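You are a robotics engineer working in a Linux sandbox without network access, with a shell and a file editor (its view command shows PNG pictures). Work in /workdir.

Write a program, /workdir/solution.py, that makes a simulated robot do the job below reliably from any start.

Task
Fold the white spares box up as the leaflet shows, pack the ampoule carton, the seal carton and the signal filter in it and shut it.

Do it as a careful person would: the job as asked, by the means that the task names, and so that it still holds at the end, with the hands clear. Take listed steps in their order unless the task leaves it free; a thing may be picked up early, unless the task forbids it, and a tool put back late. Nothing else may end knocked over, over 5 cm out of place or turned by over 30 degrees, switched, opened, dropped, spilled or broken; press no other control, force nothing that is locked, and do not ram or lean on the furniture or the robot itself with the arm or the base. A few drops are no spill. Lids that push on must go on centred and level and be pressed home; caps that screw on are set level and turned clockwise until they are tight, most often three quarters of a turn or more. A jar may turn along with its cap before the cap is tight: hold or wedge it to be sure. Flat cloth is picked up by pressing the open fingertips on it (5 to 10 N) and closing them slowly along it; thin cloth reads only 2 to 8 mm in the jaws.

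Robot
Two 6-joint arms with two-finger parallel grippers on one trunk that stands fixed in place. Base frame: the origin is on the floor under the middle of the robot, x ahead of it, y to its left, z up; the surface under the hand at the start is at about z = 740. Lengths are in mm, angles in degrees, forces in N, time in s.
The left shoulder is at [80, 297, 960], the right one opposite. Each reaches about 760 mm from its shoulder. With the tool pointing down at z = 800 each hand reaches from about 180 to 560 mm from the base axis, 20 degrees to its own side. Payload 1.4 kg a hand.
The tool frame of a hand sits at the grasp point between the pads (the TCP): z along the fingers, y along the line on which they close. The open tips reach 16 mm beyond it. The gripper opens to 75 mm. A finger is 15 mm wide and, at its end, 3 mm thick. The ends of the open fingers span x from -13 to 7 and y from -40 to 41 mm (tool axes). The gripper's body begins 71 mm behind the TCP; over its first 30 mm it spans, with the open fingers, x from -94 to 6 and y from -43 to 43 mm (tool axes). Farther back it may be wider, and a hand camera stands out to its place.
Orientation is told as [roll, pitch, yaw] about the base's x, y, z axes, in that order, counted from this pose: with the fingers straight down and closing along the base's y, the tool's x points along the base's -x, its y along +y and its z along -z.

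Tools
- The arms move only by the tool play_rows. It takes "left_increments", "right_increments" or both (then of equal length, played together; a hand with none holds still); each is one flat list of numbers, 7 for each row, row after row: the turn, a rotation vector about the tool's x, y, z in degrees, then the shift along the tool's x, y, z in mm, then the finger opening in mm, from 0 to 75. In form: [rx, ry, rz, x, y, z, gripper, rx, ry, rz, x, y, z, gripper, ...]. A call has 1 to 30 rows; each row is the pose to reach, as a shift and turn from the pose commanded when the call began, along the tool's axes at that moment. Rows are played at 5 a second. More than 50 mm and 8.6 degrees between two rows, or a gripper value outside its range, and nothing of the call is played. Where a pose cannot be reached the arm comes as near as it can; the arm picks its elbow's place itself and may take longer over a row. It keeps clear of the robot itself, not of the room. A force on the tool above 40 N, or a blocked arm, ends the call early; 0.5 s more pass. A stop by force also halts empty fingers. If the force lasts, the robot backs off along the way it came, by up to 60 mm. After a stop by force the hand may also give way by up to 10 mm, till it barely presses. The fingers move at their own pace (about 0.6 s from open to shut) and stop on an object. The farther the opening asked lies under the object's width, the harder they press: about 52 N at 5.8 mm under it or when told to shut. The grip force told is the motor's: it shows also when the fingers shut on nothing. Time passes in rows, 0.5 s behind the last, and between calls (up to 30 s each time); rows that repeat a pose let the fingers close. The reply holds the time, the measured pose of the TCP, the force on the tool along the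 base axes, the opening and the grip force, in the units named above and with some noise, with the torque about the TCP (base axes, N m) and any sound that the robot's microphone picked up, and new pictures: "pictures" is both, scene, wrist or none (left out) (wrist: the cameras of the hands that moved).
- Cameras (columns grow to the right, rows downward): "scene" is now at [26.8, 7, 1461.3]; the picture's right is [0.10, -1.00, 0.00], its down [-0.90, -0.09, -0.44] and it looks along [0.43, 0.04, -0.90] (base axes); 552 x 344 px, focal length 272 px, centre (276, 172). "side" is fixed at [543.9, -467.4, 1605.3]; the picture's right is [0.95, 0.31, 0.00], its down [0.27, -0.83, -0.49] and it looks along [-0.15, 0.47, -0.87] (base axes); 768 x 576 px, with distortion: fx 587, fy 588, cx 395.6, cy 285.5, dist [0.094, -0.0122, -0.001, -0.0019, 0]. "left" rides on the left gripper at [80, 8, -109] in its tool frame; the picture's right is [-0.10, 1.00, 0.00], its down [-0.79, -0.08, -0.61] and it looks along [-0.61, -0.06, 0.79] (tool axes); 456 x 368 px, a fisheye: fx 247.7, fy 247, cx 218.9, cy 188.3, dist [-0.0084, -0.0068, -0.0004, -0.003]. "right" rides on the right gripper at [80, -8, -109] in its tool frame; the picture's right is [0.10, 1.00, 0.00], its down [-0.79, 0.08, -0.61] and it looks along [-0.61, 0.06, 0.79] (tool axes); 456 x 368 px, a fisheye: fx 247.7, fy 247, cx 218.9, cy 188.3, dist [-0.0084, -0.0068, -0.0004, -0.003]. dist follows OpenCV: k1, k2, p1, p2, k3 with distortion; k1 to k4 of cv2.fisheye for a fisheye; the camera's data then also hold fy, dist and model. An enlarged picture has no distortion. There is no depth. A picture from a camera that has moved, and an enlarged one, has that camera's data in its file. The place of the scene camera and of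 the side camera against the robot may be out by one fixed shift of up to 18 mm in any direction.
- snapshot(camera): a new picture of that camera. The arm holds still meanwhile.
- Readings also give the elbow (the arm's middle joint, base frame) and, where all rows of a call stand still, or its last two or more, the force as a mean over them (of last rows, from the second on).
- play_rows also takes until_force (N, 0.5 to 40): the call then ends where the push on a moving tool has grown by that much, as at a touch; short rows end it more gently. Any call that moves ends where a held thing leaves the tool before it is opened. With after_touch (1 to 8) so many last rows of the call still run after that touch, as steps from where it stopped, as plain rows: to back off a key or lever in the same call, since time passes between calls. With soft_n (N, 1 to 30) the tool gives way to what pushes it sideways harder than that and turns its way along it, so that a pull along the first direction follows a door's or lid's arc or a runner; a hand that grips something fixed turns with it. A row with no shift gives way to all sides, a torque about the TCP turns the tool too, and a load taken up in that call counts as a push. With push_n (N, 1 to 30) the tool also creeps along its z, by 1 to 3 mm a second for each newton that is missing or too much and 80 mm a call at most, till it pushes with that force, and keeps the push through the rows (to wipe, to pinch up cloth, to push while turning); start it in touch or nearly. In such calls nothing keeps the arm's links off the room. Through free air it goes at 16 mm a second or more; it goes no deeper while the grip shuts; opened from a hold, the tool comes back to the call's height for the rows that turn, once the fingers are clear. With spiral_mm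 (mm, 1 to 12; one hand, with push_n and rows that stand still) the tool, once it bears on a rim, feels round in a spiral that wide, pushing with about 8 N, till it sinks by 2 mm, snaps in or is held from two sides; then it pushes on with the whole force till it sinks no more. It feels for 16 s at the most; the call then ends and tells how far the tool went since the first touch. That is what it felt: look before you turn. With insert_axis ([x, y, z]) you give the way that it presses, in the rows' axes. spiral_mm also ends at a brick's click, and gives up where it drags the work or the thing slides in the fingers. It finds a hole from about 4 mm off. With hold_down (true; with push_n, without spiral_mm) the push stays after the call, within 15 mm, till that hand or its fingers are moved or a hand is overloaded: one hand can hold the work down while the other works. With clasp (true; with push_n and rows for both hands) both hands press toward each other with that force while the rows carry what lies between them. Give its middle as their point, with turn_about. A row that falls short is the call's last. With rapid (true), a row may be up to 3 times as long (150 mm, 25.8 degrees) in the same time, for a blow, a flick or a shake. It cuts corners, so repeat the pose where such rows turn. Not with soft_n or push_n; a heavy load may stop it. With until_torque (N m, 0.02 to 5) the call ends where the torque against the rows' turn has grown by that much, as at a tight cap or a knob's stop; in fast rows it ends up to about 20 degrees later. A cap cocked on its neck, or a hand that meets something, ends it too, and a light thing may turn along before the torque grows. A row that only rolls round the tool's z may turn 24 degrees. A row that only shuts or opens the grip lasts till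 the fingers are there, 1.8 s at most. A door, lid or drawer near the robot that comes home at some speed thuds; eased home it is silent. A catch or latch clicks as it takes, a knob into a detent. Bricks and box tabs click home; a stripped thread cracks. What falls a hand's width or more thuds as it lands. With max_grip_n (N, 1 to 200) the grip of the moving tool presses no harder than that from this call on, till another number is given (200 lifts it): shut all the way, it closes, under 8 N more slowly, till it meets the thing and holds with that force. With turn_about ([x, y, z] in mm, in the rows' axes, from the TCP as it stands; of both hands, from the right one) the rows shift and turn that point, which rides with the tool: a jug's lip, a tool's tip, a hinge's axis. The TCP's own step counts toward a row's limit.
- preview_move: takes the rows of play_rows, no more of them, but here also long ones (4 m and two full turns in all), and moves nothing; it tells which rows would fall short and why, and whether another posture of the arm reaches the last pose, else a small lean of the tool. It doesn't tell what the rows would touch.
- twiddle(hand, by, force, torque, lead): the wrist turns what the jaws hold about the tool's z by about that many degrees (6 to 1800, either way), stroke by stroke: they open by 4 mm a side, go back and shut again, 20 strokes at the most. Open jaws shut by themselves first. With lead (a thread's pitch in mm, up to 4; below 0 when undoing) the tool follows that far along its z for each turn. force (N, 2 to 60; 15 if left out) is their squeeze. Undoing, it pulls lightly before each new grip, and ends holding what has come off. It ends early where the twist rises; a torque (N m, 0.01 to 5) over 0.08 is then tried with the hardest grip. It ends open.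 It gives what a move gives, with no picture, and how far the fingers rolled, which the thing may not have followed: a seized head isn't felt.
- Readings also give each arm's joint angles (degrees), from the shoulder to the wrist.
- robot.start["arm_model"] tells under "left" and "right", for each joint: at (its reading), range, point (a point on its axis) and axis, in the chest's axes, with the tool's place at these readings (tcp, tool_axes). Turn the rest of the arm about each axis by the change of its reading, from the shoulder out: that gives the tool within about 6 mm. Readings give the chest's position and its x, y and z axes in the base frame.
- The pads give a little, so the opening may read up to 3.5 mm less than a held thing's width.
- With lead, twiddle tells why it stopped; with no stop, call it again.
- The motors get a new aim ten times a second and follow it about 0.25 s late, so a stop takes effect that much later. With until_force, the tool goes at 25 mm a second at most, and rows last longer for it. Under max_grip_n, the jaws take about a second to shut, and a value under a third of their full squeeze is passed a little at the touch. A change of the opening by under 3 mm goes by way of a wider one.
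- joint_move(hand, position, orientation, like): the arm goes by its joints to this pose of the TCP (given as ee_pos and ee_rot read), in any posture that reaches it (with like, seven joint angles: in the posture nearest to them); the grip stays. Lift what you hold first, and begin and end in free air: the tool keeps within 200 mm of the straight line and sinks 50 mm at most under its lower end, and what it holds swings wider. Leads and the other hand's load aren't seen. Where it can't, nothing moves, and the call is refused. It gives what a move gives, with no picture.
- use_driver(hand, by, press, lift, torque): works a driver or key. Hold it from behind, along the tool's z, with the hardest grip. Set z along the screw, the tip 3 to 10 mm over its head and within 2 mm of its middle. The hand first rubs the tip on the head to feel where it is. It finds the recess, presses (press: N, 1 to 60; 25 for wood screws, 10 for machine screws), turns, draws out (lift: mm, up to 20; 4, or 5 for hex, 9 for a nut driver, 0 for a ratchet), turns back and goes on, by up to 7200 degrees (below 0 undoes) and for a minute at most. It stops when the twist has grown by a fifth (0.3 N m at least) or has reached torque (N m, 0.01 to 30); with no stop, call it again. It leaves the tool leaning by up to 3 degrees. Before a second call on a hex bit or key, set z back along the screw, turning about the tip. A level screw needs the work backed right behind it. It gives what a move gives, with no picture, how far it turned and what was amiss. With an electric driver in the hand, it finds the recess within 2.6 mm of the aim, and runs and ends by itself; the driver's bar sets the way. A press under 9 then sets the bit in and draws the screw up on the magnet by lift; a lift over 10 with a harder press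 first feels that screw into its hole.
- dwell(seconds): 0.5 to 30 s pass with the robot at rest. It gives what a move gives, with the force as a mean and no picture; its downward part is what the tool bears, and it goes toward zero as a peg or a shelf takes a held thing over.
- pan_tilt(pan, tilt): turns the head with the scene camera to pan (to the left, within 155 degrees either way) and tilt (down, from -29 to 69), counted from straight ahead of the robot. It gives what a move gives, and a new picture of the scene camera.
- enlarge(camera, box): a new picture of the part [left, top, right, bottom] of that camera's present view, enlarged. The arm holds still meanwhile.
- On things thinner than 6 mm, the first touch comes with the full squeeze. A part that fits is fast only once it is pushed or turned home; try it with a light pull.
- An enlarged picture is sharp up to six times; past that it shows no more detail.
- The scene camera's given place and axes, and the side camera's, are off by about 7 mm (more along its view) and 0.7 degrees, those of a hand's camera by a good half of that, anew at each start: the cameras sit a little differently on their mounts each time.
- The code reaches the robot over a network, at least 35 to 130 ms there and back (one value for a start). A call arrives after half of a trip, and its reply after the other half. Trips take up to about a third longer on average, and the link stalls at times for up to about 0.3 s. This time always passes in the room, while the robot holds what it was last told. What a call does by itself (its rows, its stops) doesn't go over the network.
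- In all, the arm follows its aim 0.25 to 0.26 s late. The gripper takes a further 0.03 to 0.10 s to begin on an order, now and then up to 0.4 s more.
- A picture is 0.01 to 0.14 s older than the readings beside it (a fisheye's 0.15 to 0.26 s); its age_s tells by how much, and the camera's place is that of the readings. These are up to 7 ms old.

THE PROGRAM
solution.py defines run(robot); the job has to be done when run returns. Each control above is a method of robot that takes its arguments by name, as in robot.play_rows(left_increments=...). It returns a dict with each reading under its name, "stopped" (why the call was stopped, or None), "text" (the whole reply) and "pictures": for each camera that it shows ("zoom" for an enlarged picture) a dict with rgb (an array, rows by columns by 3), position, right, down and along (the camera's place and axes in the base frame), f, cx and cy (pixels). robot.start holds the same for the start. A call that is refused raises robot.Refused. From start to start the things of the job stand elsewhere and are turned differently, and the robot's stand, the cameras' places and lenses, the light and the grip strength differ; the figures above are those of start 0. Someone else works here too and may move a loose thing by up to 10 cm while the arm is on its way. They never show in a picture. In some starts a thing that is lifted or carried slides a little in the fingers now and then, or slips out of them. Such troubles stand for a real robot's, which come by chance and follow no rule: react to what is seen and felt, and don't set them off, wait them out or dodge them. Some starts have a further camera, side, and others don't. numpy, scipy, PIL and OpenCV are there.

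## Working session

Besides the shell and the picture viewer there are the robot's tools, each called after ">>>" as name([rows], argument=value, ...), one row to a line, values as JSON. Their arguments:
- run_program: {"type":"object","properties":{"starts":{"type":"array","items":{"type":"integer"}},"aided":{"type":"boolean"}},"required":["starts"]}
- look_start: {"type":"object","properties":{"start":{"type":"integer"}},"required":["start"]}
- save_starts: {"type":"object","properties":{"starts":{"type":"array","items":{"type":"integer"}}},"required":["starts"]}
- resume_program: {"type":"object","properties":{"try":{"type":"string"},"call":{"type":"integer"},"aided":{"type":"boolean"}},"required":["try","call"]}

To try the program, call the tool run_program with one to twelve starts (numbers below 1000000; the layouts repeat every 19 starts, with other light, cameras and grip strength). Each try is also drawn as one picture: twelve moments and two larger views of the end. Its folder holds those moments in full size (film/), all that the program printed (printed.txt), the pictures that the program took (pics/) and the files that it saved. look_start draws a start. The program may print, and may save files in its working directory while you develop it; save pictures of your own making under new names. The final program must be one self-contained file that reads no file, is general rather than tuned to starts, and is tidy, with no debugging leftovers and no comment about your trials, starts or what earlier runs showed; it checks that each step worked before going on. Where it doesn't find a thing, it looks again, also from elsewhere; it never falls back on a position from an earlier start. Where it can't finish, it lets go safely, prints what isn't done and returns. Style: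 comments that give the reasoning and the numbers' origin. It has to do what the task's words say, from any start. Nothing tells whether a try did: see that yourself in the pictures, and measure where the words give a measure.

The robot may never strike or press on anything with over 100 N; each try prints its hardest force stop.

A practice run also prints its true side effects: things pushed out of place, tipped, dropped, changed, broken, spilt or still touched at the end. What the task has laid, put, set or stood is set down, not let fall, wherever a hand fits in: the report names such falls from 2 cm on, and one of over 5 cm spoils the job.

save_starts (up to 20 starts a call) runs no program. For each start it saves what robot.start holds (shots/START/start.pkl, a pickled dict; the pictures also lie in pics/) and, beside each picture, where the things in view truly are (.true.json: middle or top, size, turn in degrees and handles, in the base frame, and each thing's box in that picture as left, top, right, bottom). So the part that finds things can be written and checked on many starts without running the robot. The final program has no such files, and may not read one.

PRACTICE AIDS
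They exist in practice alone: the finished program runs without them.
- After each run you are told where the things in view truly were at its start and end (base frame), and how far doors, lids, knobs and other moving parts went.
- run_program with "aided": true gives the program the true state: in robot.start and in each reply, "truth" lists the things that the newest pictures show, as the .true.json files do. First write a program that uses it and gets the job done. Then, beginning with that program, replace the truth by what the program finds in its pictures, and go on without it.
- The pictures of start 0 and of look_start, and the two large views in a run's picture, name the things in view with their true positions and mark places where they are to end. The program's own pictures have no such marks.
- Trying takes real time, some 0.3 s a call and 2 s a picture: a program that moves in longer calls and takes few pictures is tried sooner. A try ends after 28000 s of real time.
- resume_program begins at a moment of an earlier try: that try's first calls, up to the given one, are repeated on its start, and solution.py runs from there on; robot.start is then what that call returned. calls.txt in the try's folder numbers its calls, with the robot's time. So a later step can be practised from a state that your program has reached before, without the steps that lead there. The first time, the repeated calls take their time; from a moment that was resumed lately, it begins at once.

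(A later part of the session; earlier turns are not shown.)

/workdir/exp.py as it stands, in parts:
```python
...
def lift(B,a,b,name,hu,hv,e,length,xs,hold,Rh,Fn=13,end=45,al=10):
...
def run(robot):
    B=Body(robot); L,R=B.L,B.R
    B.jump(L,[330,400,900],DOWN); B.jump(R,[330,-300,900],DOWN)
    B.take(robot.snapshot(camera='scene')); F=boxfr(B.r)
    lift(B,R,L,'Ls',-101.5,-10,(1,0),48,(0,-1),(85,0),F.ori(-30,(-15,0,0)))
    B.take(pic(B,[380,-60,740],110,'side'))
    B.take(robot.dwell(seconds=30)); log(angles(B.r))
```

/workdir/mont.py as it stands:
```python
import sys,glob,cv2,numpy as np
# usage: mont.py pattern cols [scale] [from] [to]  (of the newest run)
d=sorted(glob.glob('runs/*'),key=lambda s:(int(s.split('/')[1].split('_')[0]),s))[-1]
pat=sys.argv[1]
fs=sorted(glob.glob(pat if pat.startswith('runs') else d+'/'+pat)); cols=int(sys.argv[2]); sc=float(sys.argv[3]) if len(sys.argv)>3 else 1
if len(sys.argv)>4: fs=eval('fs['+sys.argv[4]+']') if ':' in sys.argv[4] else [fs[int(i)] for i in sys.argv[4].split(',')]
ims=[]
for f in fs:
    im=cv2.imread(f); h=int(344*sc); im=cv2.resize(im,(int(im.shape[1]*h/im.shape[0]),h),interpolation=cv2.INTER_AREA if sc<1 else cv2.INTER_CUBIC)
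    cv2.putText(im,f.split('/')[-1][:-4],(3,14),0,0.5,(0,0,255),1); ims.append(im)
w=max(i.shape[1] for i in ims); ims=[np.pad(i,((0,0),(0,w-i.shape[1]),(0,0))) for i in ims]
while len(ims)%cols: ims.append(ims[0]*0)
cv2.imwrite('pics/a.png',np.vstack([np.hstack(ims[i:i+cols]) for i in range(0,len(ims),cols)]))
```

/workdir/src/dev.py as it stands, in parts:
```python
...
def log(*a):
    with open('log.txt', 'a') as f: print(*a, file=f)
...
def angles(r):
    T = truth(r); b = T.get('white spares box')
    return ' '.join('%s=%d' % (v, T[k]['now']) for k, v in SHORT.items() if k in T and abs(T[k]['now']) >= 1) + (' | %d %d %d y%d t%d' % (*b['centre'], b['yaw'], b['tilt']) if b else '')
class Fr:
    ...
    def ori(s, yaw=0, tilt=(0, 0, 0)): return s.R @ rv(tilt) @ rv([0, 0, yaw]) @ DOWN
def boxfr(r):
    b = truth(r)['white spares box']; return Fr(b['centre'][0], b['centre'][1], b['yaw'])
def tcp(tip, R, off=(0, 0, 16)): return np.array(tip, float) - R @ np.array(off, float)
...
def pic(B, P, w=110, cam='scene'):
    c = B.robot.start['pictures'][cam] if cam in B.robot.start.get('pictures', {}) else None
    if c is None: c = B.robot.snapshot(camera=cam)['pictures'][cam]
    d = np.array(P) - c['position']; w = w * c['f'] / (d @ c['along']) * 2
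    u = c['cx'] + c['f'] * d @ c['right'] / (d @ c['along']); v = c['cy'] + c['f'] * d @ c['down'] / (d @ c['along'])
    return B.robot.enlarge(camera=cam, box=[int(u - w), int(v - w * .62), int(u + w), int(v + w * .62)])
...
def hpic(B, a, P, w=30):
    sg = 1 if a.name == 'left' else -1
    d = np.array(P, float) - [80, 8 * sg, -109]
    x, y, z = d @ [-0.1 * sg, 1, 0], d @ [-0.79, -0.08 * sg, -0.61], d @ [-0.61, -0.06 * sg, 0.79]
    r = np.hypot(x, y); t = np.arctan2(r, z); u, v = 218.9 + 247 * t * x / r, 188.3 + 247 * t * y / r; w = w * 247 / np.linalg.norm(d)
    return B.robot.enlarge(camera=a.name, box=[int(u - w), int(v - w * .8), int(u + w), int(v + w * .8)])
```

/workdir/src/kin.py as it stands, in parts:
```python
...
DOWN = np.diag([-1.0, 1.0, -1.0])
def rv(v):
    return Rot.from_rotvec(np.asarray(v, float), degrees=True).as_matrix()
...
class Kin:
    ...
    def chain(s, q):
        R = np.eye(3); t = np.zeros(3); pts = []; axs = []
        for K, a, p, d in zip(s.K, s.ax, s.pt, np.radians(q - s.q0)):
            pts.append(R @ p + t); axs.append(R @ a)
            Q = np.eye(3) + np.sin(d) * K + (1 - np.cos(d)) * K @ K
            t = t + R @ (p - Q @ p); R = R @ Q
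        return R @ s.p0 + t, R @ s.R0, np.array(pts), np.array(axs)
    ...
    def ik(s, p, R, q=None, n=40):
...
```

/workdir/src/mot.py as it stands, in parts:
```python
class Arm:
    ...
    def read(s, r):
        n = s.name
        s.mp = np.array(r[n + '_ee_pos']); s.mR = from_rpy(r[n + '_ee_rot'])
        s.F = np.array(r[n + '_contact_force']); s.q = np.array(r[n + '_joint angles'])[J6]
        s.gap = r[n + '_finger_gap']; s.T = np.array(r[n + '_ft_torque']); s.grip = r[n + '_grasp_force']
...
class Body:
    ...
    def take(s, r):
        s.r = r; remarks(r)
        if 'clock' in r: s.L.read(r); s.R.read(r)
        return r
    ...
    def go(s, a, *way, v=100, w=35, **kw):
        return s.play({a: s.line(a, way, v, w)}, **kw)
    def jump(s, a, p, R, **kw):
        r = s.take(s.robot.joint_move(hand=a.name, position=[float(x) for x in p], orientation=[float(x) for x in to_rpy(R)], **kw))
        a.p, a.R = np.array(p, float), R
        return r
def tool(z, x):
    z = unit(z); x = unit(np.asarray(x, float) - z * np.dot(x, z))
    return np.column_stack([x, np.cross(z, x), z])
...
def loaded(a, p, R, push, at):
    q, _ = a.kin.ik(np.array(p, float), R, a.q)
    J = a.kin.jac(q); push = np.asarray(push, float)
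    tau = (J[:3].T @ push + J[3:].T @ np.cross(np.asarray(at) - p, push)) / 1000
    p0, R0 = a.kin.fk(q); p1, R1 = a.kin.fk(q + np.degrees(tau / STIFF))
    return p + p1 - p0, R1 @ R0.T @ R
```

View /workdir/pics/a.png

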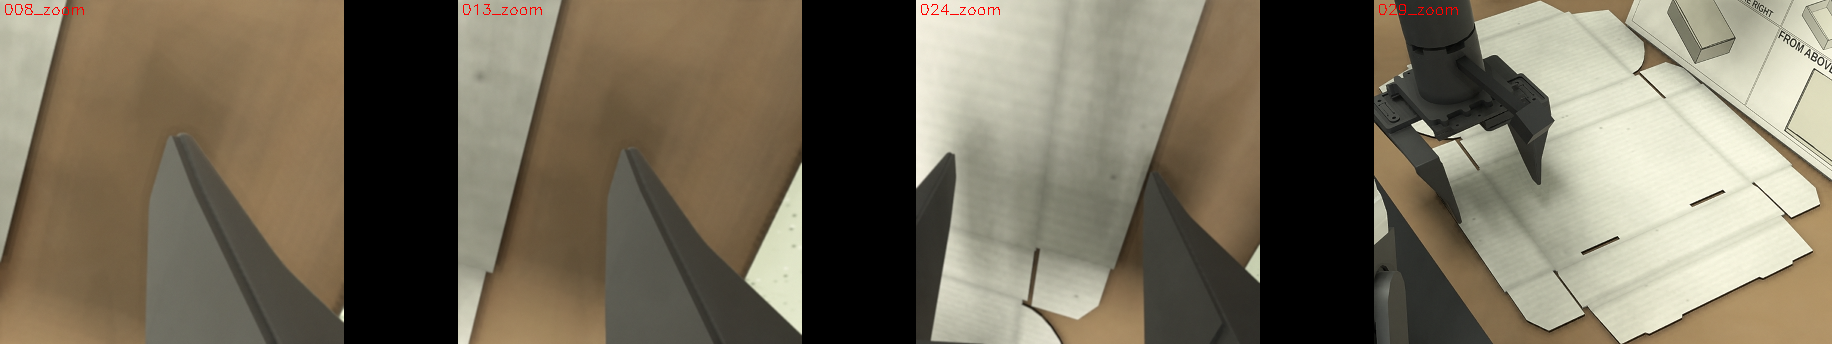

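```bash
cd /workdir && cat geo.py | head -40; python3 - <<'E'
import pickle,numpy as np
exec(open('src/kin.py').read())
np.set_printoptions(precision=1,suppress=True,linewidth=200)
s=pickle.load(open('shots/16/start.pkl','rb'))
for n in('left','right'):
    m=s['arm_model'][n]; k=Kin(m,np.array(s['chest position']))
    print(n,k.lim.tolist())
    q,e=k.ik(np.array([400,297*(1 if n=='left' else -1),760.]),DOWN); p,R,pts,axs=k.chain(q); print(q,e); print(np.c_[pts,axs])
k=Kin(s['arm_model']['left'],np.array(s['chest position']))
for z in(710,756,800,860,920):
  out=[]
  for t in(-20,-10,0,10,20,30,45,60):
    R=rv([0,-t,0])@DOWN; ok=[r for r in range(60,800,10) if k.ik(np.array([80+r,297,z],float),R,n=30)[1]<1]
    out.append((t,ok[0],ok[-1]) if ok else None)
  print(z,out)
for i in range(19):
    s=pickle.load(open(f'shots/{i}/start.pkl','rb')); print(i,s['chest position'],np.round(s['arm_model']['left']['point'][0]),s['pictures']['scene']['position'],round(s['pictures']['scene']['f']),s['head pan, tilt'])
E
```

```text
import json,glob,pickle
import numpy as np, collections
acc=collections.defaultdict(list)
for s in range(19):
    T={}
    for f in glob.glob(f'shots/{s}/pics/*.true.json'):
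        for t in json.load(open(f))['things']:
            T[t['name']]=t
    b=T['white spares box']; c=np.array(b['centre']); 
    # refine yaw
    P='white spares box '
    far=[T[P+n]['centre'] for n in ('lid flap','lid') if P+n in T]
    d=np.array(far[0])-c
    a=np.arctan2(d[1],d[0])-np.pi/2
    R=np.array([[np.cos(a),-np.sin(a),0],[np.sin(a),np.cos(a),0],[0,0,1]])
    for n,t in T.items():
        if n.startswith(P):
            for k in ('centre','pivot','top'):
                if k in t: acc[n[len(P):],k].append(R.T@(np.array(t[k])-c))
            if 'handles' in t: acc[n[len(P):],'handle'].append(R.T@(np.array(t['handles'][0])-c))
            if 'axis' in t: acc[n[len(P):],'axis'].append(R.T@np.array(t['axis']))
for k in sorted(acc): print(k,len(acc[k]),np.round(np.mean(acc[k],0),1))
left [[-148.0, 173.0], [-88.0, 118.0], [2.0, 175.0], [-88.0, 88.0], [2.0, 178.0], [-118.0, 118.0]]
[  0.5  40.2 103.4  36.4  90.    0.5] 0.002852223780216583
[[  60.   300.1  919.2    0.     0.    -1. ]
 [  80.   299.9  960.1    0.     1.     0. ]
 [ 250.2  298.5 1161.9    0.     1.    -0. ]
 [ 444.   296.9 1000.3    0.     1.    -0. ]
 [ 483.4  296.7  926.3    1.    -0.     0. ]
 [ 443.9  297.1  891.     0.    -0.     1. ]]
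right [[-148.0, 173.0], [-88.0, 118.0], [2.0, 175.0], [-88.0, 88.0], [2.0, 178.0], [-118.0, 118.0]]
[  0.4  40.2 103.4  36.4  90.    0.4] 0.00010300000295670785
[[  60.  -299.9  919.2    0.     0.     1. ]
 [  80.  -299.8  960.1   -0.     1.     0. ]
 [ 250.2 -298.4 1161.8   -0.     1.     0. ]
 [ 444.  -297.  1000.3   -0.     1.     0. ]
 [ 483.5 -296.7  926.3   -1.    -0.     0. ]
 [ 444.  -296.9  891.     0.    -0.    -1. ]]
710 [(-20, 60, 390), (-10, 60, 430), (0, 60, 470), (10, 90, 510), (20, 130, 550), (30, 170, 590), (45, 220, 650), (60, 340, 690)]
756 [(-20, 60, 380), (-10, 60, 430), (0, 60, 470), (10, 80, 510), (20, 120, 550), (30, 170, 590), (45, 230, 650), (60, 300, 700)]
800 [(-20, 60, 370), (-10, 60, 420), (0, 60, 460), (10, 60, 500), (20, 70, 550), (30, 130, 590), (45, 220, 650), (60, 280, 700)]
860 [(-20, 60, 340), (-10, 60, 400), (0, 60, 450), (10, 60, 490), (20, 60, 530), (30, 60, 580), (45, 110, 640), (60, 250, 700)]
920 [(-20, 60, 290), (-10, 60, 350), (0, 60, 420), (10, 60, 470), (20, 60, 510), (30, 60, 560), (45, 70, 630), (60, 150, 690)]
0 [0.0, 0.0, 959.9] [ 60. 300. -41.] [  26.8    7.  1461.3] 272 [5.5, 64.2]
1 [0.1, 0.1, 959.9] [ 60. 300. -41.] [  25.8   12.1 1461.1] 253 [9.6, 64.4]
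2 [0.1, -0.1, 959.9] [ 60. 300. -41.] [  31.5   15.  1466.2] 247 [11.0, 60.5]
3 [0.1, 0.1, 960.0] [ 60. 300. -41.] [  17.5   20.9 1456.8] 251 [18.2, 67.9]
4 [0.2, 0.1, 960.1] [ 60. 300. -41.] [  38.8   -6.6 1472. ] 223 [-4.4, 56.4]
5 [-0.0, -0.1, 959.9] [ 60. 300. -41.] [  28.1    1.6 1462.1] 270 [1.2, 63.6]
6 [-0.1, -0.1, 960.0] [ 60. 300. -41.] [  35.    12.3 1468.9] 212 [8.6, 58.5]
7 [-0.0, -0.1, 960.0] [ 60. 300. -41.] [  14.9   23.9 1455.8] 266 [21.4, 68.8]
8 [0.1, 0.0, 960.0] [ 60. 300. -41.] [  27.1   -5.8 1461.4] 216 [-4.5, 64.1]
9 [0.0, 0.1, 960.0] [ 60. 300. -41.] [  31.1   -3.7 1464.6] 260 [-2.8, 61.6]
10 [0.1, -0.0, 959.9] [ 60. 300. -41.] [  32.7   -4.8 1466.1] 214 [-3.5, 60.5]
11 [-0.1, 0.0, 960.2] [ 60. 300. -41.] [  28.6  -15.9 1463.9] 232 [-12.1, 62.2]
12 [0.0, -0.3, 959.9] [ 60. 300. -41.] [  19.     6.5 1455.8] 231 [5.7, 68.8]
13 [-0.1, -0.1, 959.8] [ 60. 300. -41.] [  30.7    9.4 1464.7] 280 [6.9, 61.6]
14 [-0.1, 0.0, 959.9] [ 60. 300. -41.] [  28.6   -3.  1462.6] 220 [-2.3, 63.2]
15 [-0.0, -0.1, 960.0] [ 60. 300. -41.] [  32.1   -1.5 1465.5] 259 [-1.1, 61.0]
16 [-0.0, 0.1, 960.1] [ 60. 300. -41.] [  35.3   -6.1 1468.6] 272 [-4.3, 58.8]
17 [-0.2, -0.0, 960.1] [ 60. 300. -41.] [  25.6   -9.5 1460.7] 229 [-7.6, 64.7]
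18 [-0.1, -0.2, 960.0] [ 60. 300. -41.] [  33.3  -14.5 1467.7] 210 [-10.3, 59.4]
```

```bash
cd /workdir
python3 - <<'E'
s=open('/workdir/exp.py').read()
s=s[:s.index("    lift(B,R,L,'Ls'")]+'''    lift(B,L,R,'fl',0,282.7,(0,-1),40,(-1,0),(0,50),F.ori(0,(25,0,0)))
    B.take(pic(B,[380,100,740],150,'side'))
    B.take(robot.dwell(seconds=30)); log(angles(B.r))
    B.go(R,([330,-300,900],DOWN,75))
    lift(B,R,L,'iw',0,-133,(0,1),50,(-1,0),(0,20),F.ori(0,(-20,0,0)))
    B.take(pic(B,[380,-100,740],150,'side'))
'''
open('/workdir/exp.py','w').write(s)
E
./mk
```

```text
(no output)
```

>>> run_program(starts=[16], aided=true)

```text
start 16: the program ran to its end; ended at 101 s after 49 calls; force stops 0; side effects: none; picture: runs/022_start16/film.png
truly, at the start (base frame, mm): white spares box middle [379.0, -60.0, 741.0], turned -2.0 degrees; ampoule carton middle [331.0, -437.0, 750.0], turned -107.0 degrees; white spares box inside top [379.0, -58.0, 743.0], turned -2.0 degrees; seal carton middle [614.0, -366.0, 750.0], turned -179.0 degrees; signal filter middle [469.0, 313.0, 750.0], turned 12.0 degrees; white spares box inner wall middle [374.0, -219.0, 741.0], turned to -0.0 degrees (shut 90.0, open 0.0); white spares box wall top middle [374.0, -193.0, 741.0], turned to -0.0 degrees (shut 90.0, open 0.0); white spares box lid flap middle [389.0, 243.0, 741.0], turned to 0.0 degrees (shut 90.0, open 0.0); white spares box left front ear middle [250.0, -163.0, 741.0], turned to -0.0 degrees (shut 90.0, open 0.0); white spares box front wall middle [375.0, -165.0, 741.0], turned to -0.0 degrees (shut 90.0, open 0.0); white spares box left side middle [253.0, -55.0, 741.0], turned to 0.0 degrees (shut 90.0, open 0.0); white spares box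 right front ear middle [501.0, -171.0, 741.0], turned to -0.0 degrees (shut 90.0, open 0.0); white spares box lid middle [386.0, 147.0, 741.0], turned to 0.0 degrees (shut 90.0, open 0.0); white spares box left lid wing middle [271.0, 154.0, 741.0], turned to 0.0 degrees (shut 90.0, open 0.0); white spares box right side middle [505.0, -64.0, 741.0], turned to 0.0 degrees (shut 90.0, open 0.0); white spares box right lid wing middle [502.0, 146.0, 741.0], turned to 0.0 degrees (shut 90.0, open 0.0)
truly, at the end (base frame, mm): white spares box middle [379.0, -59.0, 741.0], turned -2.0 degrees; ampoule carton middle [331.0, -437.0, 750.0], turned -107.0 degrees; white spares box inside top [379.0, -57.0, 743.0], turned -2.0 degrees; seal carton middle [614.0, -366.0, 750.0], turned -179.0 degrees; signal filter middle [469.0, 313.0, 750.0], turned 12.0 degrees; white spares box front wall middle [376.0, -165.0, 742.0], turned to 0.1 degrees (shut 90.0, open 0.0); white spares box wall top middle [375.0, -192.0, 742.0], turned to 0.8 degrees (shut 90.0, open 0.0); white spares box inner wall middle [374.0, -219.0, 742.0], turned to 0.9 degrees (shut 90.0, open 0.0); white spares box back wall middle [383.0, 47.0, 742.0], turned to 0.1 degrees (shut 90.0, open 0.0); white spares box left front ear middle [250.0, -162.0, 742.0], turned to -0.0 degrees (shut 90.0, open 0.0); white spares box right front ear middle [501.0, -170.0, 742.0], turned to -0.0 degrees (shut 90.0, open 0.0); white spares box right side middle [505.0, -63.0, 742.0], turned to 0.1 degrees (shut 90.0, open 0.0); white spares box left side middle [254.0, -55.0, 742.0], turned to 0.1 degrees (shut 90.0, open 0.0); white spares box right back ear middle [508.0, 42.0, 742.0], turned to 0.1 degrees (shut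 90.0, open 0.0); white spares box left back ear middle [257.0, 50.0, 742.0], turned to 0.1 degrees (shut 90.0, open 0.0); white spares box lid middle [386.0, 147.0, 742.0], turned to -0.1 degrees (shut 90.0, open 0.0)
truly, parts that move: white spares box inner wall turns from 90 (shut) to 0 (open) degrees: -0 at the start, -0 to 0.9 on the way, 0.9 at the end; white spares box wall top turns from 90 (shut) to 0 (open) degrees: -0 at the start, -0 to 0.9 on the way, 0.8 at the end; white spares box lid flap turns from 90 (shut) to 0 (open) degrees: 0 at the start, 0 to 0.1 on the way, 0.1 at the end; white spares box left front ear turns from 90 (shut) to 0 (open) degrees: -0 at the start, -0 to -0 on the way, -0 at the end; white spares box front wall turns from 90 (shut) to 0 (open) degrees: -0 at the start, -0 to 0.1 on the way, 0.1 at the end; white spares box left side turns from 90 (shut) to 0 (open) degrees: 0 at the start, 0 to 0.1 on the way, 0.1 at the end; white spares box right front ear turns from 90 (shut) to 0 (open) degrees: -0 at the start, -0 to -0 on the way, -0 at the end; white spares box lid turns from 90 (shut) to 0 (open) degrees: 0 at the start, -0.1 to 2.6 on the way, -0.1 at the end
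```

```bash
cd /workdir && ./lg2; python3 mont.py 'pics/*zoom.png' 4 1
```

```text
 > taken
fl down 8.0 lean -9.9 [-51.3 -0.4] N 4 Fe 0 H [ 1.6 46.2 5.4] N 26 Fe 2 | 379 -60 741 y-2 t0
fl push 10.2 lean -11.9 [-33.2 -0.3] N 4 Fe -12 H [ 0.8 48.1 6.7] N 26 Fe 8 | 379 -60 741 y-2 t0
fl lift10 11.3 lean -10.5 [-32.5 3.7] N -2 Fe -14 H [ 0.8 48.1 6.7] N 26 Fe 8 | 379 -60 741 y-2 t0
fl lift20 12.1 lean -10.2 [-32.1 9. ] N -1 Fe -15 H [ 0.8 48.1 6.7] N 26 Fe 9 lid=1 | 379 -60 741 y-2 t0
fl lift32 12.9 lean -9.5 [-32.3 12.3] N -2 Fe -13 H [ 0.8 48.1 6.7] N 26 Fe 7 bw=1 lid=2 | 379 -60 741 y-2 t0
fl lift45 13.7 lean -8.3 [-32. 14.4] N 0 Fe -13 H [ 0.8 48.1 6.7] N 26 Fe 8 bw=1 lid=2 | 379 -60 741 y-2 t0
fl free 15.9 lean -9.1 [-56. 14.7] N -0 Fe 2 H [ 0.8 48.2 6.7] N 26 Fe 8 | 379 -60 741 y-2 t0
fl under 16.9 lean -9.2 [-40. 7.4] N 0 Fe 0 H [ 0.8 48.3 6.7] N 25 Fe 8 | 379 -60 741 y-2 t0
fl sweep45 18.5 lean -13.5 [ 1.9 20.1] N -2 Fe 1 H [ 0.9 48.3 6.7] N 26 Fe 8 | 379 -59 741 y-2 t0
fl sweep70 19.5 lean -5.5 [18.7 26. ] N 0 Fe -2 H [ 0.9 48.3 6.7] N 25 Fe 6 | 379 -59 741 y-2 t0
fl sweep90 20.6 lean 4.2 [30.3 23.2] N -1 Fe -1 H [ 0.9 48.3 6.7] N 25 Fe 7 | 379 -59 741 y-2 t0
fl sweep100 21.4 lean 9.2 [35.7 19.4] N 0 Fe -3 H [ 0.9 48.4 6.7] N 25 Fe 8 | 379 -59 741 y-2 t0
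fl sweep110 22.4 lean 15.9 [38.8 22.1] N 3 Fe -4 H [ 0.9 48.4 6.7] N 26 Fe 7 | 379 -59 741 y-2 t0
fl sweep120 23.6 lean 23.9 [41.6 30.9] N 9 Fe -2 H [ 0.9 48.4 6.7] N 24 Fe 7 | 379 -59 741 y-2 t0
fl off 26.3 lean 0.2 [-24.3 67.5] N 0 Fe -0 H [ 0.9 48.9 6.8] N 25 Fe 7 | 379 -59 741 y-2 t0
fl wait 31.9 lean 0.3 [-24.3 67.5] N -1 Fe -0 H [ 0.8 49.1 6.8] N 26 Fe 7 | 379 -59 741 y-2 t0
 | 379 -59 741 y-2 t0
iw down 74.2 lean -9.8 [-61.2 0.2] N 4 Fe 1 H [-0.3 22.2 6.7] N 25 Fe -0 | 379 -59 741 y-2 t0
iw push 76.6 lean -11.1 [-48.8 0.4] N 6 Fe -13 H [-0.3 20.4 7.4] N 23 Fe 6 | 379 -59 741 y-2 t0
iw lift10 77.7 lean -18.9 [-3.3 9.4] N -2 Fe 1 H [-0.2 20.3 7.4] N 22 Fe 4 | 379 -59 741 y-2 t0
iw lift20 78.5 lean -22.8 [14.3 20.6] N -1 Fe -0 H [-0.2 20.3 7.4] N 23 Fe 5 | 379 -59 741 y-2 t0
iw lift32 79.3 lean -23.0 [17.7 25. ] N -1 Fe -1 H [-0.2 20.3 7.4] N 24 Fe 6 | 379 -59 741 y-2 t0
iw lift45 80.1 lean -22.4 [21.4 28.7] N -1 Fe 1 H [-0.2 20.3 7.4] N 24 Fe 5 | 379 -59 741 y-2 t0
iw free 82.8 lean -9.5 [-64.6 29.5] N -2 Fe 1 H [-0.2 20.3 7.4] N 23 Fe 6 | 379 -59 741 y-2 t0
iw under 84.0 lean -9.6 [-47.7 5.8] N 1 Fe -0 H [-0.2 20.2 7.4] N 25 Fe 5 | 379 -59 741 y-2 t0
iw sweep45 85.5 lean -13.5 [-9.4 27.3] N -1 Fe 0 H [-0.2 20.2 7.4] N 24 Fe 5 | 379 -59 741 y-2 t0
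iw sweep70 86.7 lean -5.6 [11.3 35.8] N 0 Fe -0 H [-0.2 20.2 7.4] N 24 Fe 5 | 379 -59 741 y-2 t0
iw sweep90 87.7 lean 3.9 [26. 33.9] N -1 Fe -3 H [-0.2 20.2 7.4] N 24 Fe 4 | 379 -59 741 y-2 t0
 > right hand out of reach, approached as far as the arm can: row 2 (row 2: the arm would meet the other arm; short by 5.0 mm and 2.0 degrees)
iw sweep100 88.7 lean 6.7 [27.9 33.1] N 0 Fe -3 H [-0.2 20.3 7.4] N 24 Fe 4 | 379 -59 741 y-2 t0
 > right hand out of reach, approached as far as the arm can: row 2 (row 2: the arm would meet the other arm; short by 8.0 mm and 4.0 degrees)
 > the right forearm leant on something, up to 9 N
iw sweep110 89.7 lean 11.5 [26.4 35.9] N 1 Fe -4 H [ 0.1 19.9 8.3] N 24 Fe 3 | 379 -59 741 y-2 t0
 > right hand out of reach, approached as far as the arm can: row 1 (row 1: the arm would meet the other arm; short by 8.0 mm and 3.0 degrees)
 > the right forearm leant on something, up to 6 N
iw sweep120 90.5 lean 11.4 [26.5 35.9] N 1 Fe -4 H [ 0.1 19.9 8.3] N 24 Fe 4 | 379 -59 741 y-2 t0
 > the right forearm leant on something, up to 5 N
iw off 93.0 lean 1.0 [-16.5 60.4] N -1 Fe 2 H [ 0.1 19.8 8. ] N 25 Fe 7 | 379 -59 741 y-2 t0
iw wait 98.5 lean 1.0 [-16.7 60.2] N -0 Fe 1 H [ 0.4 19.8 8.1] N 24 Fe 6 | 379 -59 741 y-2 t0
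```

View /workdir/pics/a.png

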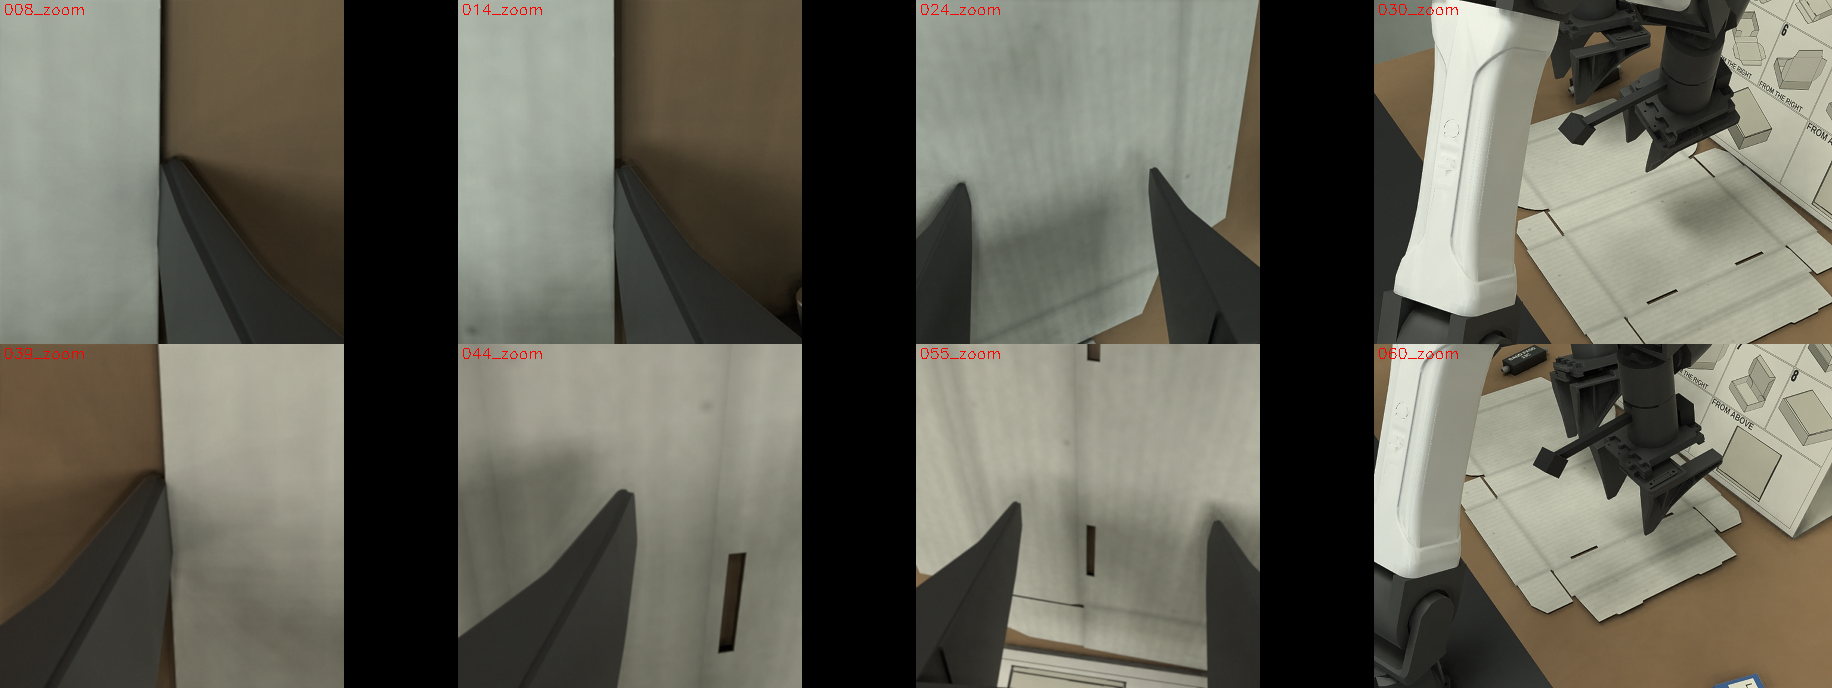

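```bash
cd /workdir
cat > exp.py <<'E'
UP=np.array([0,0,1.])
def pinch(B,a,name,hu,hv,e,length,xs,N=24,Fa=7,G=10,d1=14,steps=(8,14,20,28,36)):
    F=boxfr(B.r); H=F(hu,hv,0); e=F.R@np.array([*e,0.]); ax=np.cross(UP,e); x=ax*np.sign(ax@F.R@np.array([*xs,0.]))
    R0=tool(-UP,x); sg=np.sign(R0[:,1]@e)
    def pose(d,h,lean,g,N=0,share=0,Fa=0,at=1):
        Rt=rv(ax*lean)@R0; P=H+e*d+UP*h
        return (*loaded(a,tcp(P,Rt,(0,at*sg*g/2,16)),Rt,-N*UP+Fa*e,P-at*e*share*g),g)
    def tip(at=1): t=a.mp+a.mR@[0,at*sg*a.gap/2,16]-H; return np.array([t@e,t[2]])
    def s(tag): log(name,tag,B.r['clock'],'lean %.1f'%np.degrees(np.arcsin(-a.mR[:,2]@e)),tip(),'N %.0f Fe %.0f T %.2f'%(a.F[2],a.F@e,a.T@ax),'g',a.gap,a.grip,angles(B.r))
    g=length+d1+3; o=-length-12
    B.go(a,(a.p+UP*(850-a.p[2]),None,g),(pose(o,90,-9,g,at=-1)),v=200,w=42,max_grip_n=200)
    B.go(a,pose(o,12,-9,g,at=-1),pose(o,0,-9,g,at=-1),pose(o,0,-9,g,N=5,at=-1),v=80)
    h0=tip(-1)[1]
    B.go(a,pose(-length+7,h0,-9,g,N=4,Fa=3,at=-1),v=40); s('reg')
    o=tip(-1)[0]; lean=-2.5
    for i in range(6):
        B.go(a,pose(o,h0-1,lean,g,N=N,share=.6,Fa=2,at=-1),v=60)
        sh=(a.T@ax/(a.F[2]*g/2000)+1)/2
        if .22<sh<.6: break
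        lean+=(sh-.4)*4
    s('down%d'%i)
    d,h=tip(); g-=3.2; d-=1.6
    B.go(a,pose(d,h,lean,g,N=N,share=.4,Fa=4)); s('shut')
    d,h=tip()
    B.go(a,pose(d,h,lean+2,g,N=N,Fa=Fa)); s('tip')
    for l in steps:
        d,h=tip()
        B.go(a,(*pose(d,h,lean+l,a.gap,N=N,Fa=Fa)[:2],20),w=30,max_grip_n=G); s('roll')
        if a.gap<length-12 or B.r['stopped']: break
    hpic(B,a,(0,-sg*10,16),50)
    d,h=tip(); lean=np.degrees(np.arcsin(-a.mR[:,2]@e))
    B.go(a,pose(d,h,lean,75),pose(d,25,lean,75),pose(d,80,0,75),max_grip_n=200); s('open')
def run(robot):
    B=Body(robot); L,R=B.L,B.R
    B.jump(L,[330,400,900],DOWN); B.jump(R,[330,-300,900],DOWN)
    B.take(robot.snapshot(camera='scene'))
    pinch(B,R,'Ls',-101.5,0,(1,0),48,(0,-1))
    pinch(B,R,'iw',0,-133,(0,1),50,(-1,0))
    B.go(R,([330,-350,900],DOWN,75))
    pinch(B,L,'Lw',-97,220,(1,0),40,(0,1))
    pinch(B,L,'Rw',97,220,(-1,0),40,(0,1))
    pinch(B,L,'fl',0,282.7,(0,-1),40,(-1,0))
E
./mk
```

```text
(no output)
```

>>> run_program(starts=[16], aided=true)

```text
start 16: the program ran to its end; ended at 99 s after 71 calls; force stops 0; side effects: none; picture: runs/023_start16/film.png
truly, at the start (base frame, mm): white spares box middle [379.0, -60.0, 741.0], turned -2.0 degrees; ampoule carton middle [331.0, -437.0, 750.0], turned -107.0 degrees; white spares box inside top [379.0, -58.0, 743.0], turned -2.0 degrees; seal carton middle [614.0, -366.0, 750.0], turned -179.0 degrees; signal filter middle [469.0, 313.0, 750.0], turned 12.0 degrees; white spares box inner wall middle [374.0, -219.0, 741.0], turned to -0.0 degrees (shut 90.0, open 0.0); white spares box wall top middle [374.0, -193.0, 741.0], turned to -0.0 degrees (shut 90.0, open 0.0); white spares box lid flap middle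 [389.0, 243.0, 741.0], turned to 0.0 degrees (shut 90.0, open 0.0); white spares box left front ear middle [250.0, -163.0, 741.0], turned to -0.0 degrees (shut 90.0, open 0.0); white spares box front wall middle [375.0, -165.0, 741.0], turned to -0.0 degrees (shut 90.0, open 0.0); white spares box left side middle [253.0, -55.0, 741.0], turned to 0.0 degrees (shut 90.0, open 0.0); white spares box right front ear middle [501.0, -171.0, 741.0], turned to -0.0 degrees (shut 90.0, open 0.0); white spares box lid middle [386.0, 147.0, 741.0], turned to 0.0 degrees (shut 90.0, open 0.0); white spares box left lid wing middle [271.0, 154.0, 741.0], turned to 0.0 degrees (shut 90.0, open 0.0); white spares box right side middle [505.0, -64.0, 741.0], turned to 0.0 degrees (shut 90.0, open 0.0); white spares box right lid wing middle [502.0, 146.0, 741.0], turned to 0.0 degrees (shut 90.0, open 0.0)
truly, at the end (base frame, mm): white spares box middle [332.0, -52.0, 742.0], turned 5.0 degrees; ampoule carton middle [331.0, -437.0, 750.0], turned -107.0 degrees; white spares box inside top [332.0, -51.0, 743.0], turned 5.0 degrees; seal carton middle [614.0, -366.0, 750.0], turned -179.0 degrees; signal filter middle [469.0, 313.0, 750.0], turned 12.0 degrees; white spares box lid flap middle [303.0, 249.0, 742.0], turned to 0.4 degrees (shut 90.0, open 0.0); white spares box lid middle [312.0, 153.0, 741.0], turned to 0.1 degrees (shut 90.0, open 0.0); white spares box left lid wing middle [197.0, 145.0, 742.0], turned to 0.6 degrees (shut 90.0, open 0.0); white spares box right lid wing middle [427.0, 167.0, 742.0], turned to 0.3 degrees (shut 90.0, open 0.0); white spares box inner wall middle [348.0, -212.0, 742.0], turned to 0.4 degrees (shut 90.0, open 0.0); white spares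 box back wall middle [322.0, 53.0, 742.0], turned to -0.2 degrees (shut 90.0, open 0.0); white spares box wall top middle [345.0, -185.0, 742.0], turned to 1.1 degrees (shut 90.0, open 0.0); white spares box front wall middle [342.0, -158.0, 742.0], turned to -0.0 degrees (shut 90.0, open 0.0); white spares box left back ear middle [198.0, 41.0, 746.0], turned to 0.0 degrees (shut 90.0, open 0.0); white spares box left front ear middle [218.0, -171.0, 746.0], turned to -0.0 degrees (shut 90.0, open 0.0); white spares box right back ear middle [447.0, 65.0, 742.0], turned to 0.7 degrees (shut 90.0, open 0.0)
truly, parts that move: white spares box inner wall turns from 90 (shut) to 0 (open) degrees: -0 at the start, -0.1 to 3.9 on the way, 0.4 at the end; white spares box wall top turns from 90 (shut) to 0 (open) degrees: -0 at the start, -0 to 4.3 on the way, 1.1 at the end; white spares box lid flap turns from 90 (shut) to 0 (open) degrees: 0 at the start, -0.2 to 0.4 on the way, 0.4 at the end; white spares box left front ear turns from 90 (shut) to 0 (open) degrees: -0 at the start, -0 to -0 on the way, -0 at the end; white spares box front wall turns from 90 (shut) to 0 (open) degrees: -0 at the start, -0.2 to 0.3 on the way, -0 at the end; white spares box left side turns from 90 (shut) to 0 (open) degrees: 0 at the start, 0 to 24.7 on the way, 10.4 at the end; white spares box right front ear turns from 90 (shut) to 0 (open) degrees: -0 at the start, -0 to -0 on the way, 0 at the end; white spares box lid turns from 90 (shut) to 0 (open) degrees: 0 at the start, -0.1 to 0.1 on the way, 0.1 at the end
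```

```bash
cd /workdir && ./lg2; python3 mont.py 'pics/*zoom.png' 5 .8
```

```text
 > taken
Ls reg 9.0 lean -10.7 [28.8 12.3] N 0 Fe -3 T 0.05 g 65.1 0.0 | 384 -59 742 y-1 t0
Ls down2 11.9 lean 2.1 [27.2 -0.3] N 26 Fe -5 T 0.02 g 65.1 0.0 | 384 -59 741 y-1 t0
Ls shut 13.2 lean 1.8 [26.1 0. ] N 23 Fe -3 T 0.29 g 63.0 5.2 | 384 -59 741 y-1 t0
Ls tip 14.0 lean 2.7 [26.3 0.1] N 25 Fe -9 T -1.00 g 62.9 5.0 | 384 -59 741 y-1 t0
Ls roll 15.3 lean 7.7 [28.9 1.6] N 24 Fe -9 T -0.91 g 61.7 8.1 Ls=7 | 388 -59 741 y-1 t0
Ls roll 16.7 lean 14.2 [29. 3.8] N 23 Fe -9 T -0.87 g 61.3 10.9 Ls=16 | 388 -59 741 y-1 t0
Ls roll 17.5 lean 20.6 [29.2 6. ] N 23 Fe -11 T -0.78 g 60.8 6.8 Ls=24 | 389 -59 741 y-1 t0
Ls roll 19.8 lean 25.8 [29. 9.2] N 23 Fe -3 T -0.20 g 22.9 0.1 Ls=10 | 389 -59 741 y-1 t0
Ls open 22.5 lean 0.2 [28.9 77.9] N 0 Fe 4 T 0.09 g 74.7 0.1 Ls=10 | 388 -59 741 y-1 t0
iw reg 29.1 lean -10.8 [32.1 12.6] N 2 Fe 0 T 0.14 g 66.6 0.0 Ls=10 | 389 -39 742 y-1 t0
iw down0 30.5 lean -1.2 [32.3 1.3] N 26 Fe -2 T -0.13 g 66.6 0.0 Ls=10 | 389 -37 741 y0 t0
iw shut 31.8 lean -1.5 [30.7 1.6] N 24 Fe -2 T 0.42 g 63.9 3.0 Ls=10 | 389 -37 742 y0 t0
iw tip 32.5 lean -1.2 [31. 1.5] N 26 Fe -9 T -0.80 g 63.7 2.9 Ls=10 | 389 -37 741 y0 t0
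iw roll 33.8 lean 4.6 [30.8 2.2] N 25 Fe -9 T -0.79 g 63.6 9.2 Ls=10 wt=4 iw=3 | 389 -37 741 y0 t0
iw roll 36.0 lean 8.8 [29.4 2.9] N 22 Fe -4 T -0.29 g 34.2 0.1 Ls=10 wt=1 | 389 -37 741 y0 t0
iw open 38.3 lean 0.5 [29. 76.4] N -1 Fe -0 T 0.02 g 75.2 0.1 Ls=10 wt=1 | 388 -37 742 y-1 t0
Lw reg 47.7 lean -6.5 [12.9 7.3] N 4 Fe -4 T 0.23 g 57.3 1.5 Ls=10 wt=1 | 388 -37 742 y-1 t0
Lw down5 53.5 lean -4.9 [10.4 3.9] N 21 Fe 0 T 0.04 g 56.9 0.1 Ls=10 wt=1 | 388 -37 742 y-1 t0
Lw shut 54.8 lean -5.3 [9.5 4.2] N 22 Fe -1 T 0.50 g 54.1 0.9 Ls=10 wt=1 | 388 -37 742 y-1 t0
Lw tip 55.5 lean -4.3 [10.1 3.9] N 22 Fe -7 T -0.65 g 53.9 0.3 Ls=10 wt=1 Lw=1 | 388 -37 742 y-1 t0
Lw roll 56.8 lean 1.4 [10.9 3.4] N 20 Fe -6 T -0.57 g 53.2 9.8 Ls=10 wt=1 Lw=9 | 388 -37 742 y-1 t0
Lw roll 59.1 lean 5.1 [9.3 2.9] N 14 Fe -3 T -0.07 g 22.2 0.0 Ls=10 wt=1 | 387 -37 742 y-1 t0
Lw open 61.4 lean 0.6 [ 7.7 77.8] N -1 Fe 1 T -0.03 g 74.8 0.1 Ls=10 wt=1 | 388 -36 742 y-1 t0
 > left hand out of reach, approached as far as the arm can: row 8 (row 8: joint 4 at its end (1 is at the shoulder); short by 6.0 mm and 0.0 degrees)
 > the left forearm leant on something, up to 14 N
Rw reg 67.5 lean -12.1 [40.2 13.8] N 5 Fe 2 T 0.26 g 56.6 1.3 wt=1 | 381 -38 742 y3 t0
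Rw down4 72.4 lean -1.3 [46.1 -0.8] N 19 Fe -2 T 0.02 g 56.5 0.2 wt=1 | 380 -38 742 y3 t0
Rw shut 73.7 lean -1.2 [50. -1.7] N 22 Fe -8 T -0.57 g 55.6 12.3 wt=1 | 378 -38 742 y3 t0
Rw tip 74.5 lean -0.3 [61.1 -1.8] N 21 Fe -10 T -0.49 g 54.8 8.0 wt=1 Rw=2 | 365 -37 742 y3 t0
Rw roll 77.3 lean 1.3 [77.2 -0.9] N 22 Fe -7 T -0.10 g 21.6 3.8 wt=1 | 348 -37 742 y3 t0
Rw open 80.2 lean -2.8 [89.3 82.7] N -1 Fe 1 T 0.03 g 74.8 0.1 wt=1 | 331 -35 742 y5 t0
fl reg 87.0 lean -10.9 [28.3 28. ] N -1 Fe 0 T 0.02 g 57.0 0.1 wt=1 | 331 -35 742 y5 t0
fl down5 92.2 lean 4.6 [23. -0.1] N 10 Fe -5 T -0.29 g 56.7 0.1 wt=1 | 331 -35 742 y5 t0
fl shut 93.5 lean 2.0 [22.1 -0.3] N 9 Fe -2 T -0.09 g 53.4 0.1 wt=1 | 331 -35 742 y5 t0
fl tip 94.3 lean 3.3 [24.6 -0.3] N 12 Fe -5 T -0.32 g 53.5 0.1 wt=1 | 331 -36 742 y5 t0
fl roll 95.7 lean 7.1 [27.5 -0.1] N 9 Fe -2 T -0.19 g 33.2 0.0 wt=1 | 332 -38 742 y5 t0
fl roll 96.7 lean 13.0 [31.3 -0.1] N 14 Fe -8 T -0.08 g 19.2 0.2 wt=1 | 332 -40 742 y5 t0
fl open 99.1 lean 1.1 [26.7 88.6] N -1 Fe 0 T -0.03 g 74.9 0.1 wt=1 | 332 -52 742 y5 t0
```

```bash
cd /workdir
python3 - <<'E'
s=open('/workdir/exp.py').read()
s=s.replace("N=24,Fa=7,G=10,d1=14,steps=(8,14,20,28,36)","N=26,Fa=7,G=14,d1=10,steps=(8,14,20,28,36),w=5")
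s=s.replace("w=30,max_grip_n=G","w=w,max_grip_n=G")
s=s.replace("pose(-length+7,h0,-9,g,N=4,Fa=3,at=-1)","pose(-length+2,h0,-9,g,N=3,Fa=2,at=-1)")
s=s.replace("pose(d,h,lean+2,g,N=N,Fa=Fa)","pose(d,h,lean+1,g,N=N,Fa=Fa-2,share=.1)")
s=s.replace("""        d,h=tip()
        B.go(a,(*pose""","""        d,h=tip()[0]*.3+d*.7,tip()[1]
        B.go(a,(*pose""")
s=s.replace("    pinch(B,L,'Rw',97,220,(-1,0),40,(0,1))\n","")
open('/workdir/exp.py','w').write(s)
E
./mk
```

```text
(no output)
```

>>> run_program(starts=[16], aided=true)

```text
start 16: the program ran to its end; ended at 88 s after 60 calls; force stops 0; side effects: none; picture: runs/024_start16/film.png
truly, at the start (base frame, mm): white spares box middle [379.0, -60.0, 741.0], turned -2.0 degrees; ampoule carton middle [331.0, -437.0, 750.0], turned -107.0 degrees; white spares box inside top [379.0, -58.0, 743.0], turned -2.0 degrees; seal carton middle [614.0, -366.0, 750.0], turned -179.0 degrees; signal filter middle [469.0, 313.0, 750.0], turned 12.0 degrees; white spares box inner wall middle [374.0, -219.0, 741.0], turned to -0.0 degrees (shut 90.0, open 0.0); white spares box wall top middle [374.0, -193.0, 741.0], turned to -0.0 degrees (shut 90.0, open 0.0); white spares box lid flap middle [389.0, 243.0, 741.0], turned to 0.0 degrees (shut 90.0, open 0.0); white spares box left front ear middle [250.0, -163.0, 741.0], turned to -0.0 degrees (shut 90.0, open 0.0); white spares box front wall middle [375.0, -165.0, 741.0], turned to -0.0 degrees (shut 90.0, open 0.0); white spares box left side middle [253.0, -55.0, 741.0], turned to 0.0 degrees (shut 90.0, open 0.0); white spares box right front ear middle [501.0, -171.0, 741.0], turned to -0.0 degrees (shut 90.0, open 0.0); white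 spares box lid middle [386.0, 147.0, 741.0], turned to 0.0 degrees (shut 90.0, open 0.0); white spares box left lid wing middle [271.0, 154.0, 741.0], turned to 0.0 degrees (shut 90.0, open 0.0); white spares box right side middle [505.0, -64.0, 741.0], turned to 0.0 degrees (shut 90.0, open 0.0); white spares box right lid wing middle [502.0, 146.0, 741.0], turned to 0.0 degrees (shut 90.0, open 0.0)
truly, at the end (base frame, mm): white spares box middle [379.0, -57.0, 742.0], turned -2.0 degrees; ampoule carton middle [331.0, -437.0, 750.0], turned -107.0 degrees; white spares box inside top [379.0, -56.0, 743.0], turned -2.0 degrees; seal carton middle [614.0, -366.0, 750.0], turned -179.0 degrees; signal filter middle [469.0, 313.0, 750.0], turned 12.0 degrees; white spares box lid flap middle [388.0, 244.0, 748.0], turned to 18.3 degrees (shut 90.0, open 0.0); white spares box lid middle [385.0, 149.0, 741.0], turned to 0.0 degrees (shut 90.0, open 0.0); white spares box left lid wing middle [271.0, 155.0, 747.0], turned to 16.1 degrees (shut 90.0, open 0.0); white spares box right lid wing middle [501.0, 149.0, 742.0], turned to 0.2 degrees (shut 90.0, open 0.0); white spares box inner wall middle [375.0, -217.0, 742.0], turned to 0.2 degrees (shut 90.0, open 0.0); white spares box back wall middle [382.0, 48.0, 742.0], turned to -0.0 degrees (shut 90.0, open 0.0); white spares box wall top middle [376.0, -191.0, 742.0], turned to 1.2 degrees (shut 90.0, open 0.0); white spares box front wall middle [376.0, -163.0, 742.0], turned to -0.0 degrees (shut 90.0, open 0.0); white spares box left back ear middle [258.0, 51.0, 748.0], turned to 0.1 degrees (shut 90.0, open 0.0); white spares box right back ear middle [508.0, 44.0, 742.0], turned to 0.0 degrees (shut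 90.0, open 0.0); white spares box left front ear middle [252.0, -161.0, 748.0], turned to -0.0 degrees (shut 90.0, open 0.0)
truly, parts that move: white spares box inner wall turns from 90 (shut) to 0 (open) degrees: -0 at the start, -0 to 7.3 on the way, 0.2 at the end; white spares box wall top turns from 90 (shut) to 0 (open) degrees: -0 at the start, -0 to 7.1 on the way, 1.2 at the end; white spares box lid flap turns from 90 (shut) to 0 (open) degrees: 0 at the start, 0 to 45.2 on the way, 18.3 at the end; white spares box left front ear turns from 90 (shut) to 0 (open) degrees: -0 at the start, -0 to -0 on the way, -0 at the end; white spares box front wall turns from 90 (shut) to 0 (open) degrees: -0 at the start, -0.2 to -0 on the way, -0 at the end; white spares box left side turns from 90 (shut) to 0 (open) degrees: 0 at the start, 0 to 41.8 on the way, 16.4 at the end; white spares box right front ear turns from 90 (shut) to 0 (open) degrees: -0 at the start, -0 to -0 on the way, 0 at the end; white spares box lid turns from 90 (shut) to 0 (open) degrees: 0 at the start, -0.1 to 0.1 on the way, 0 at the end
```

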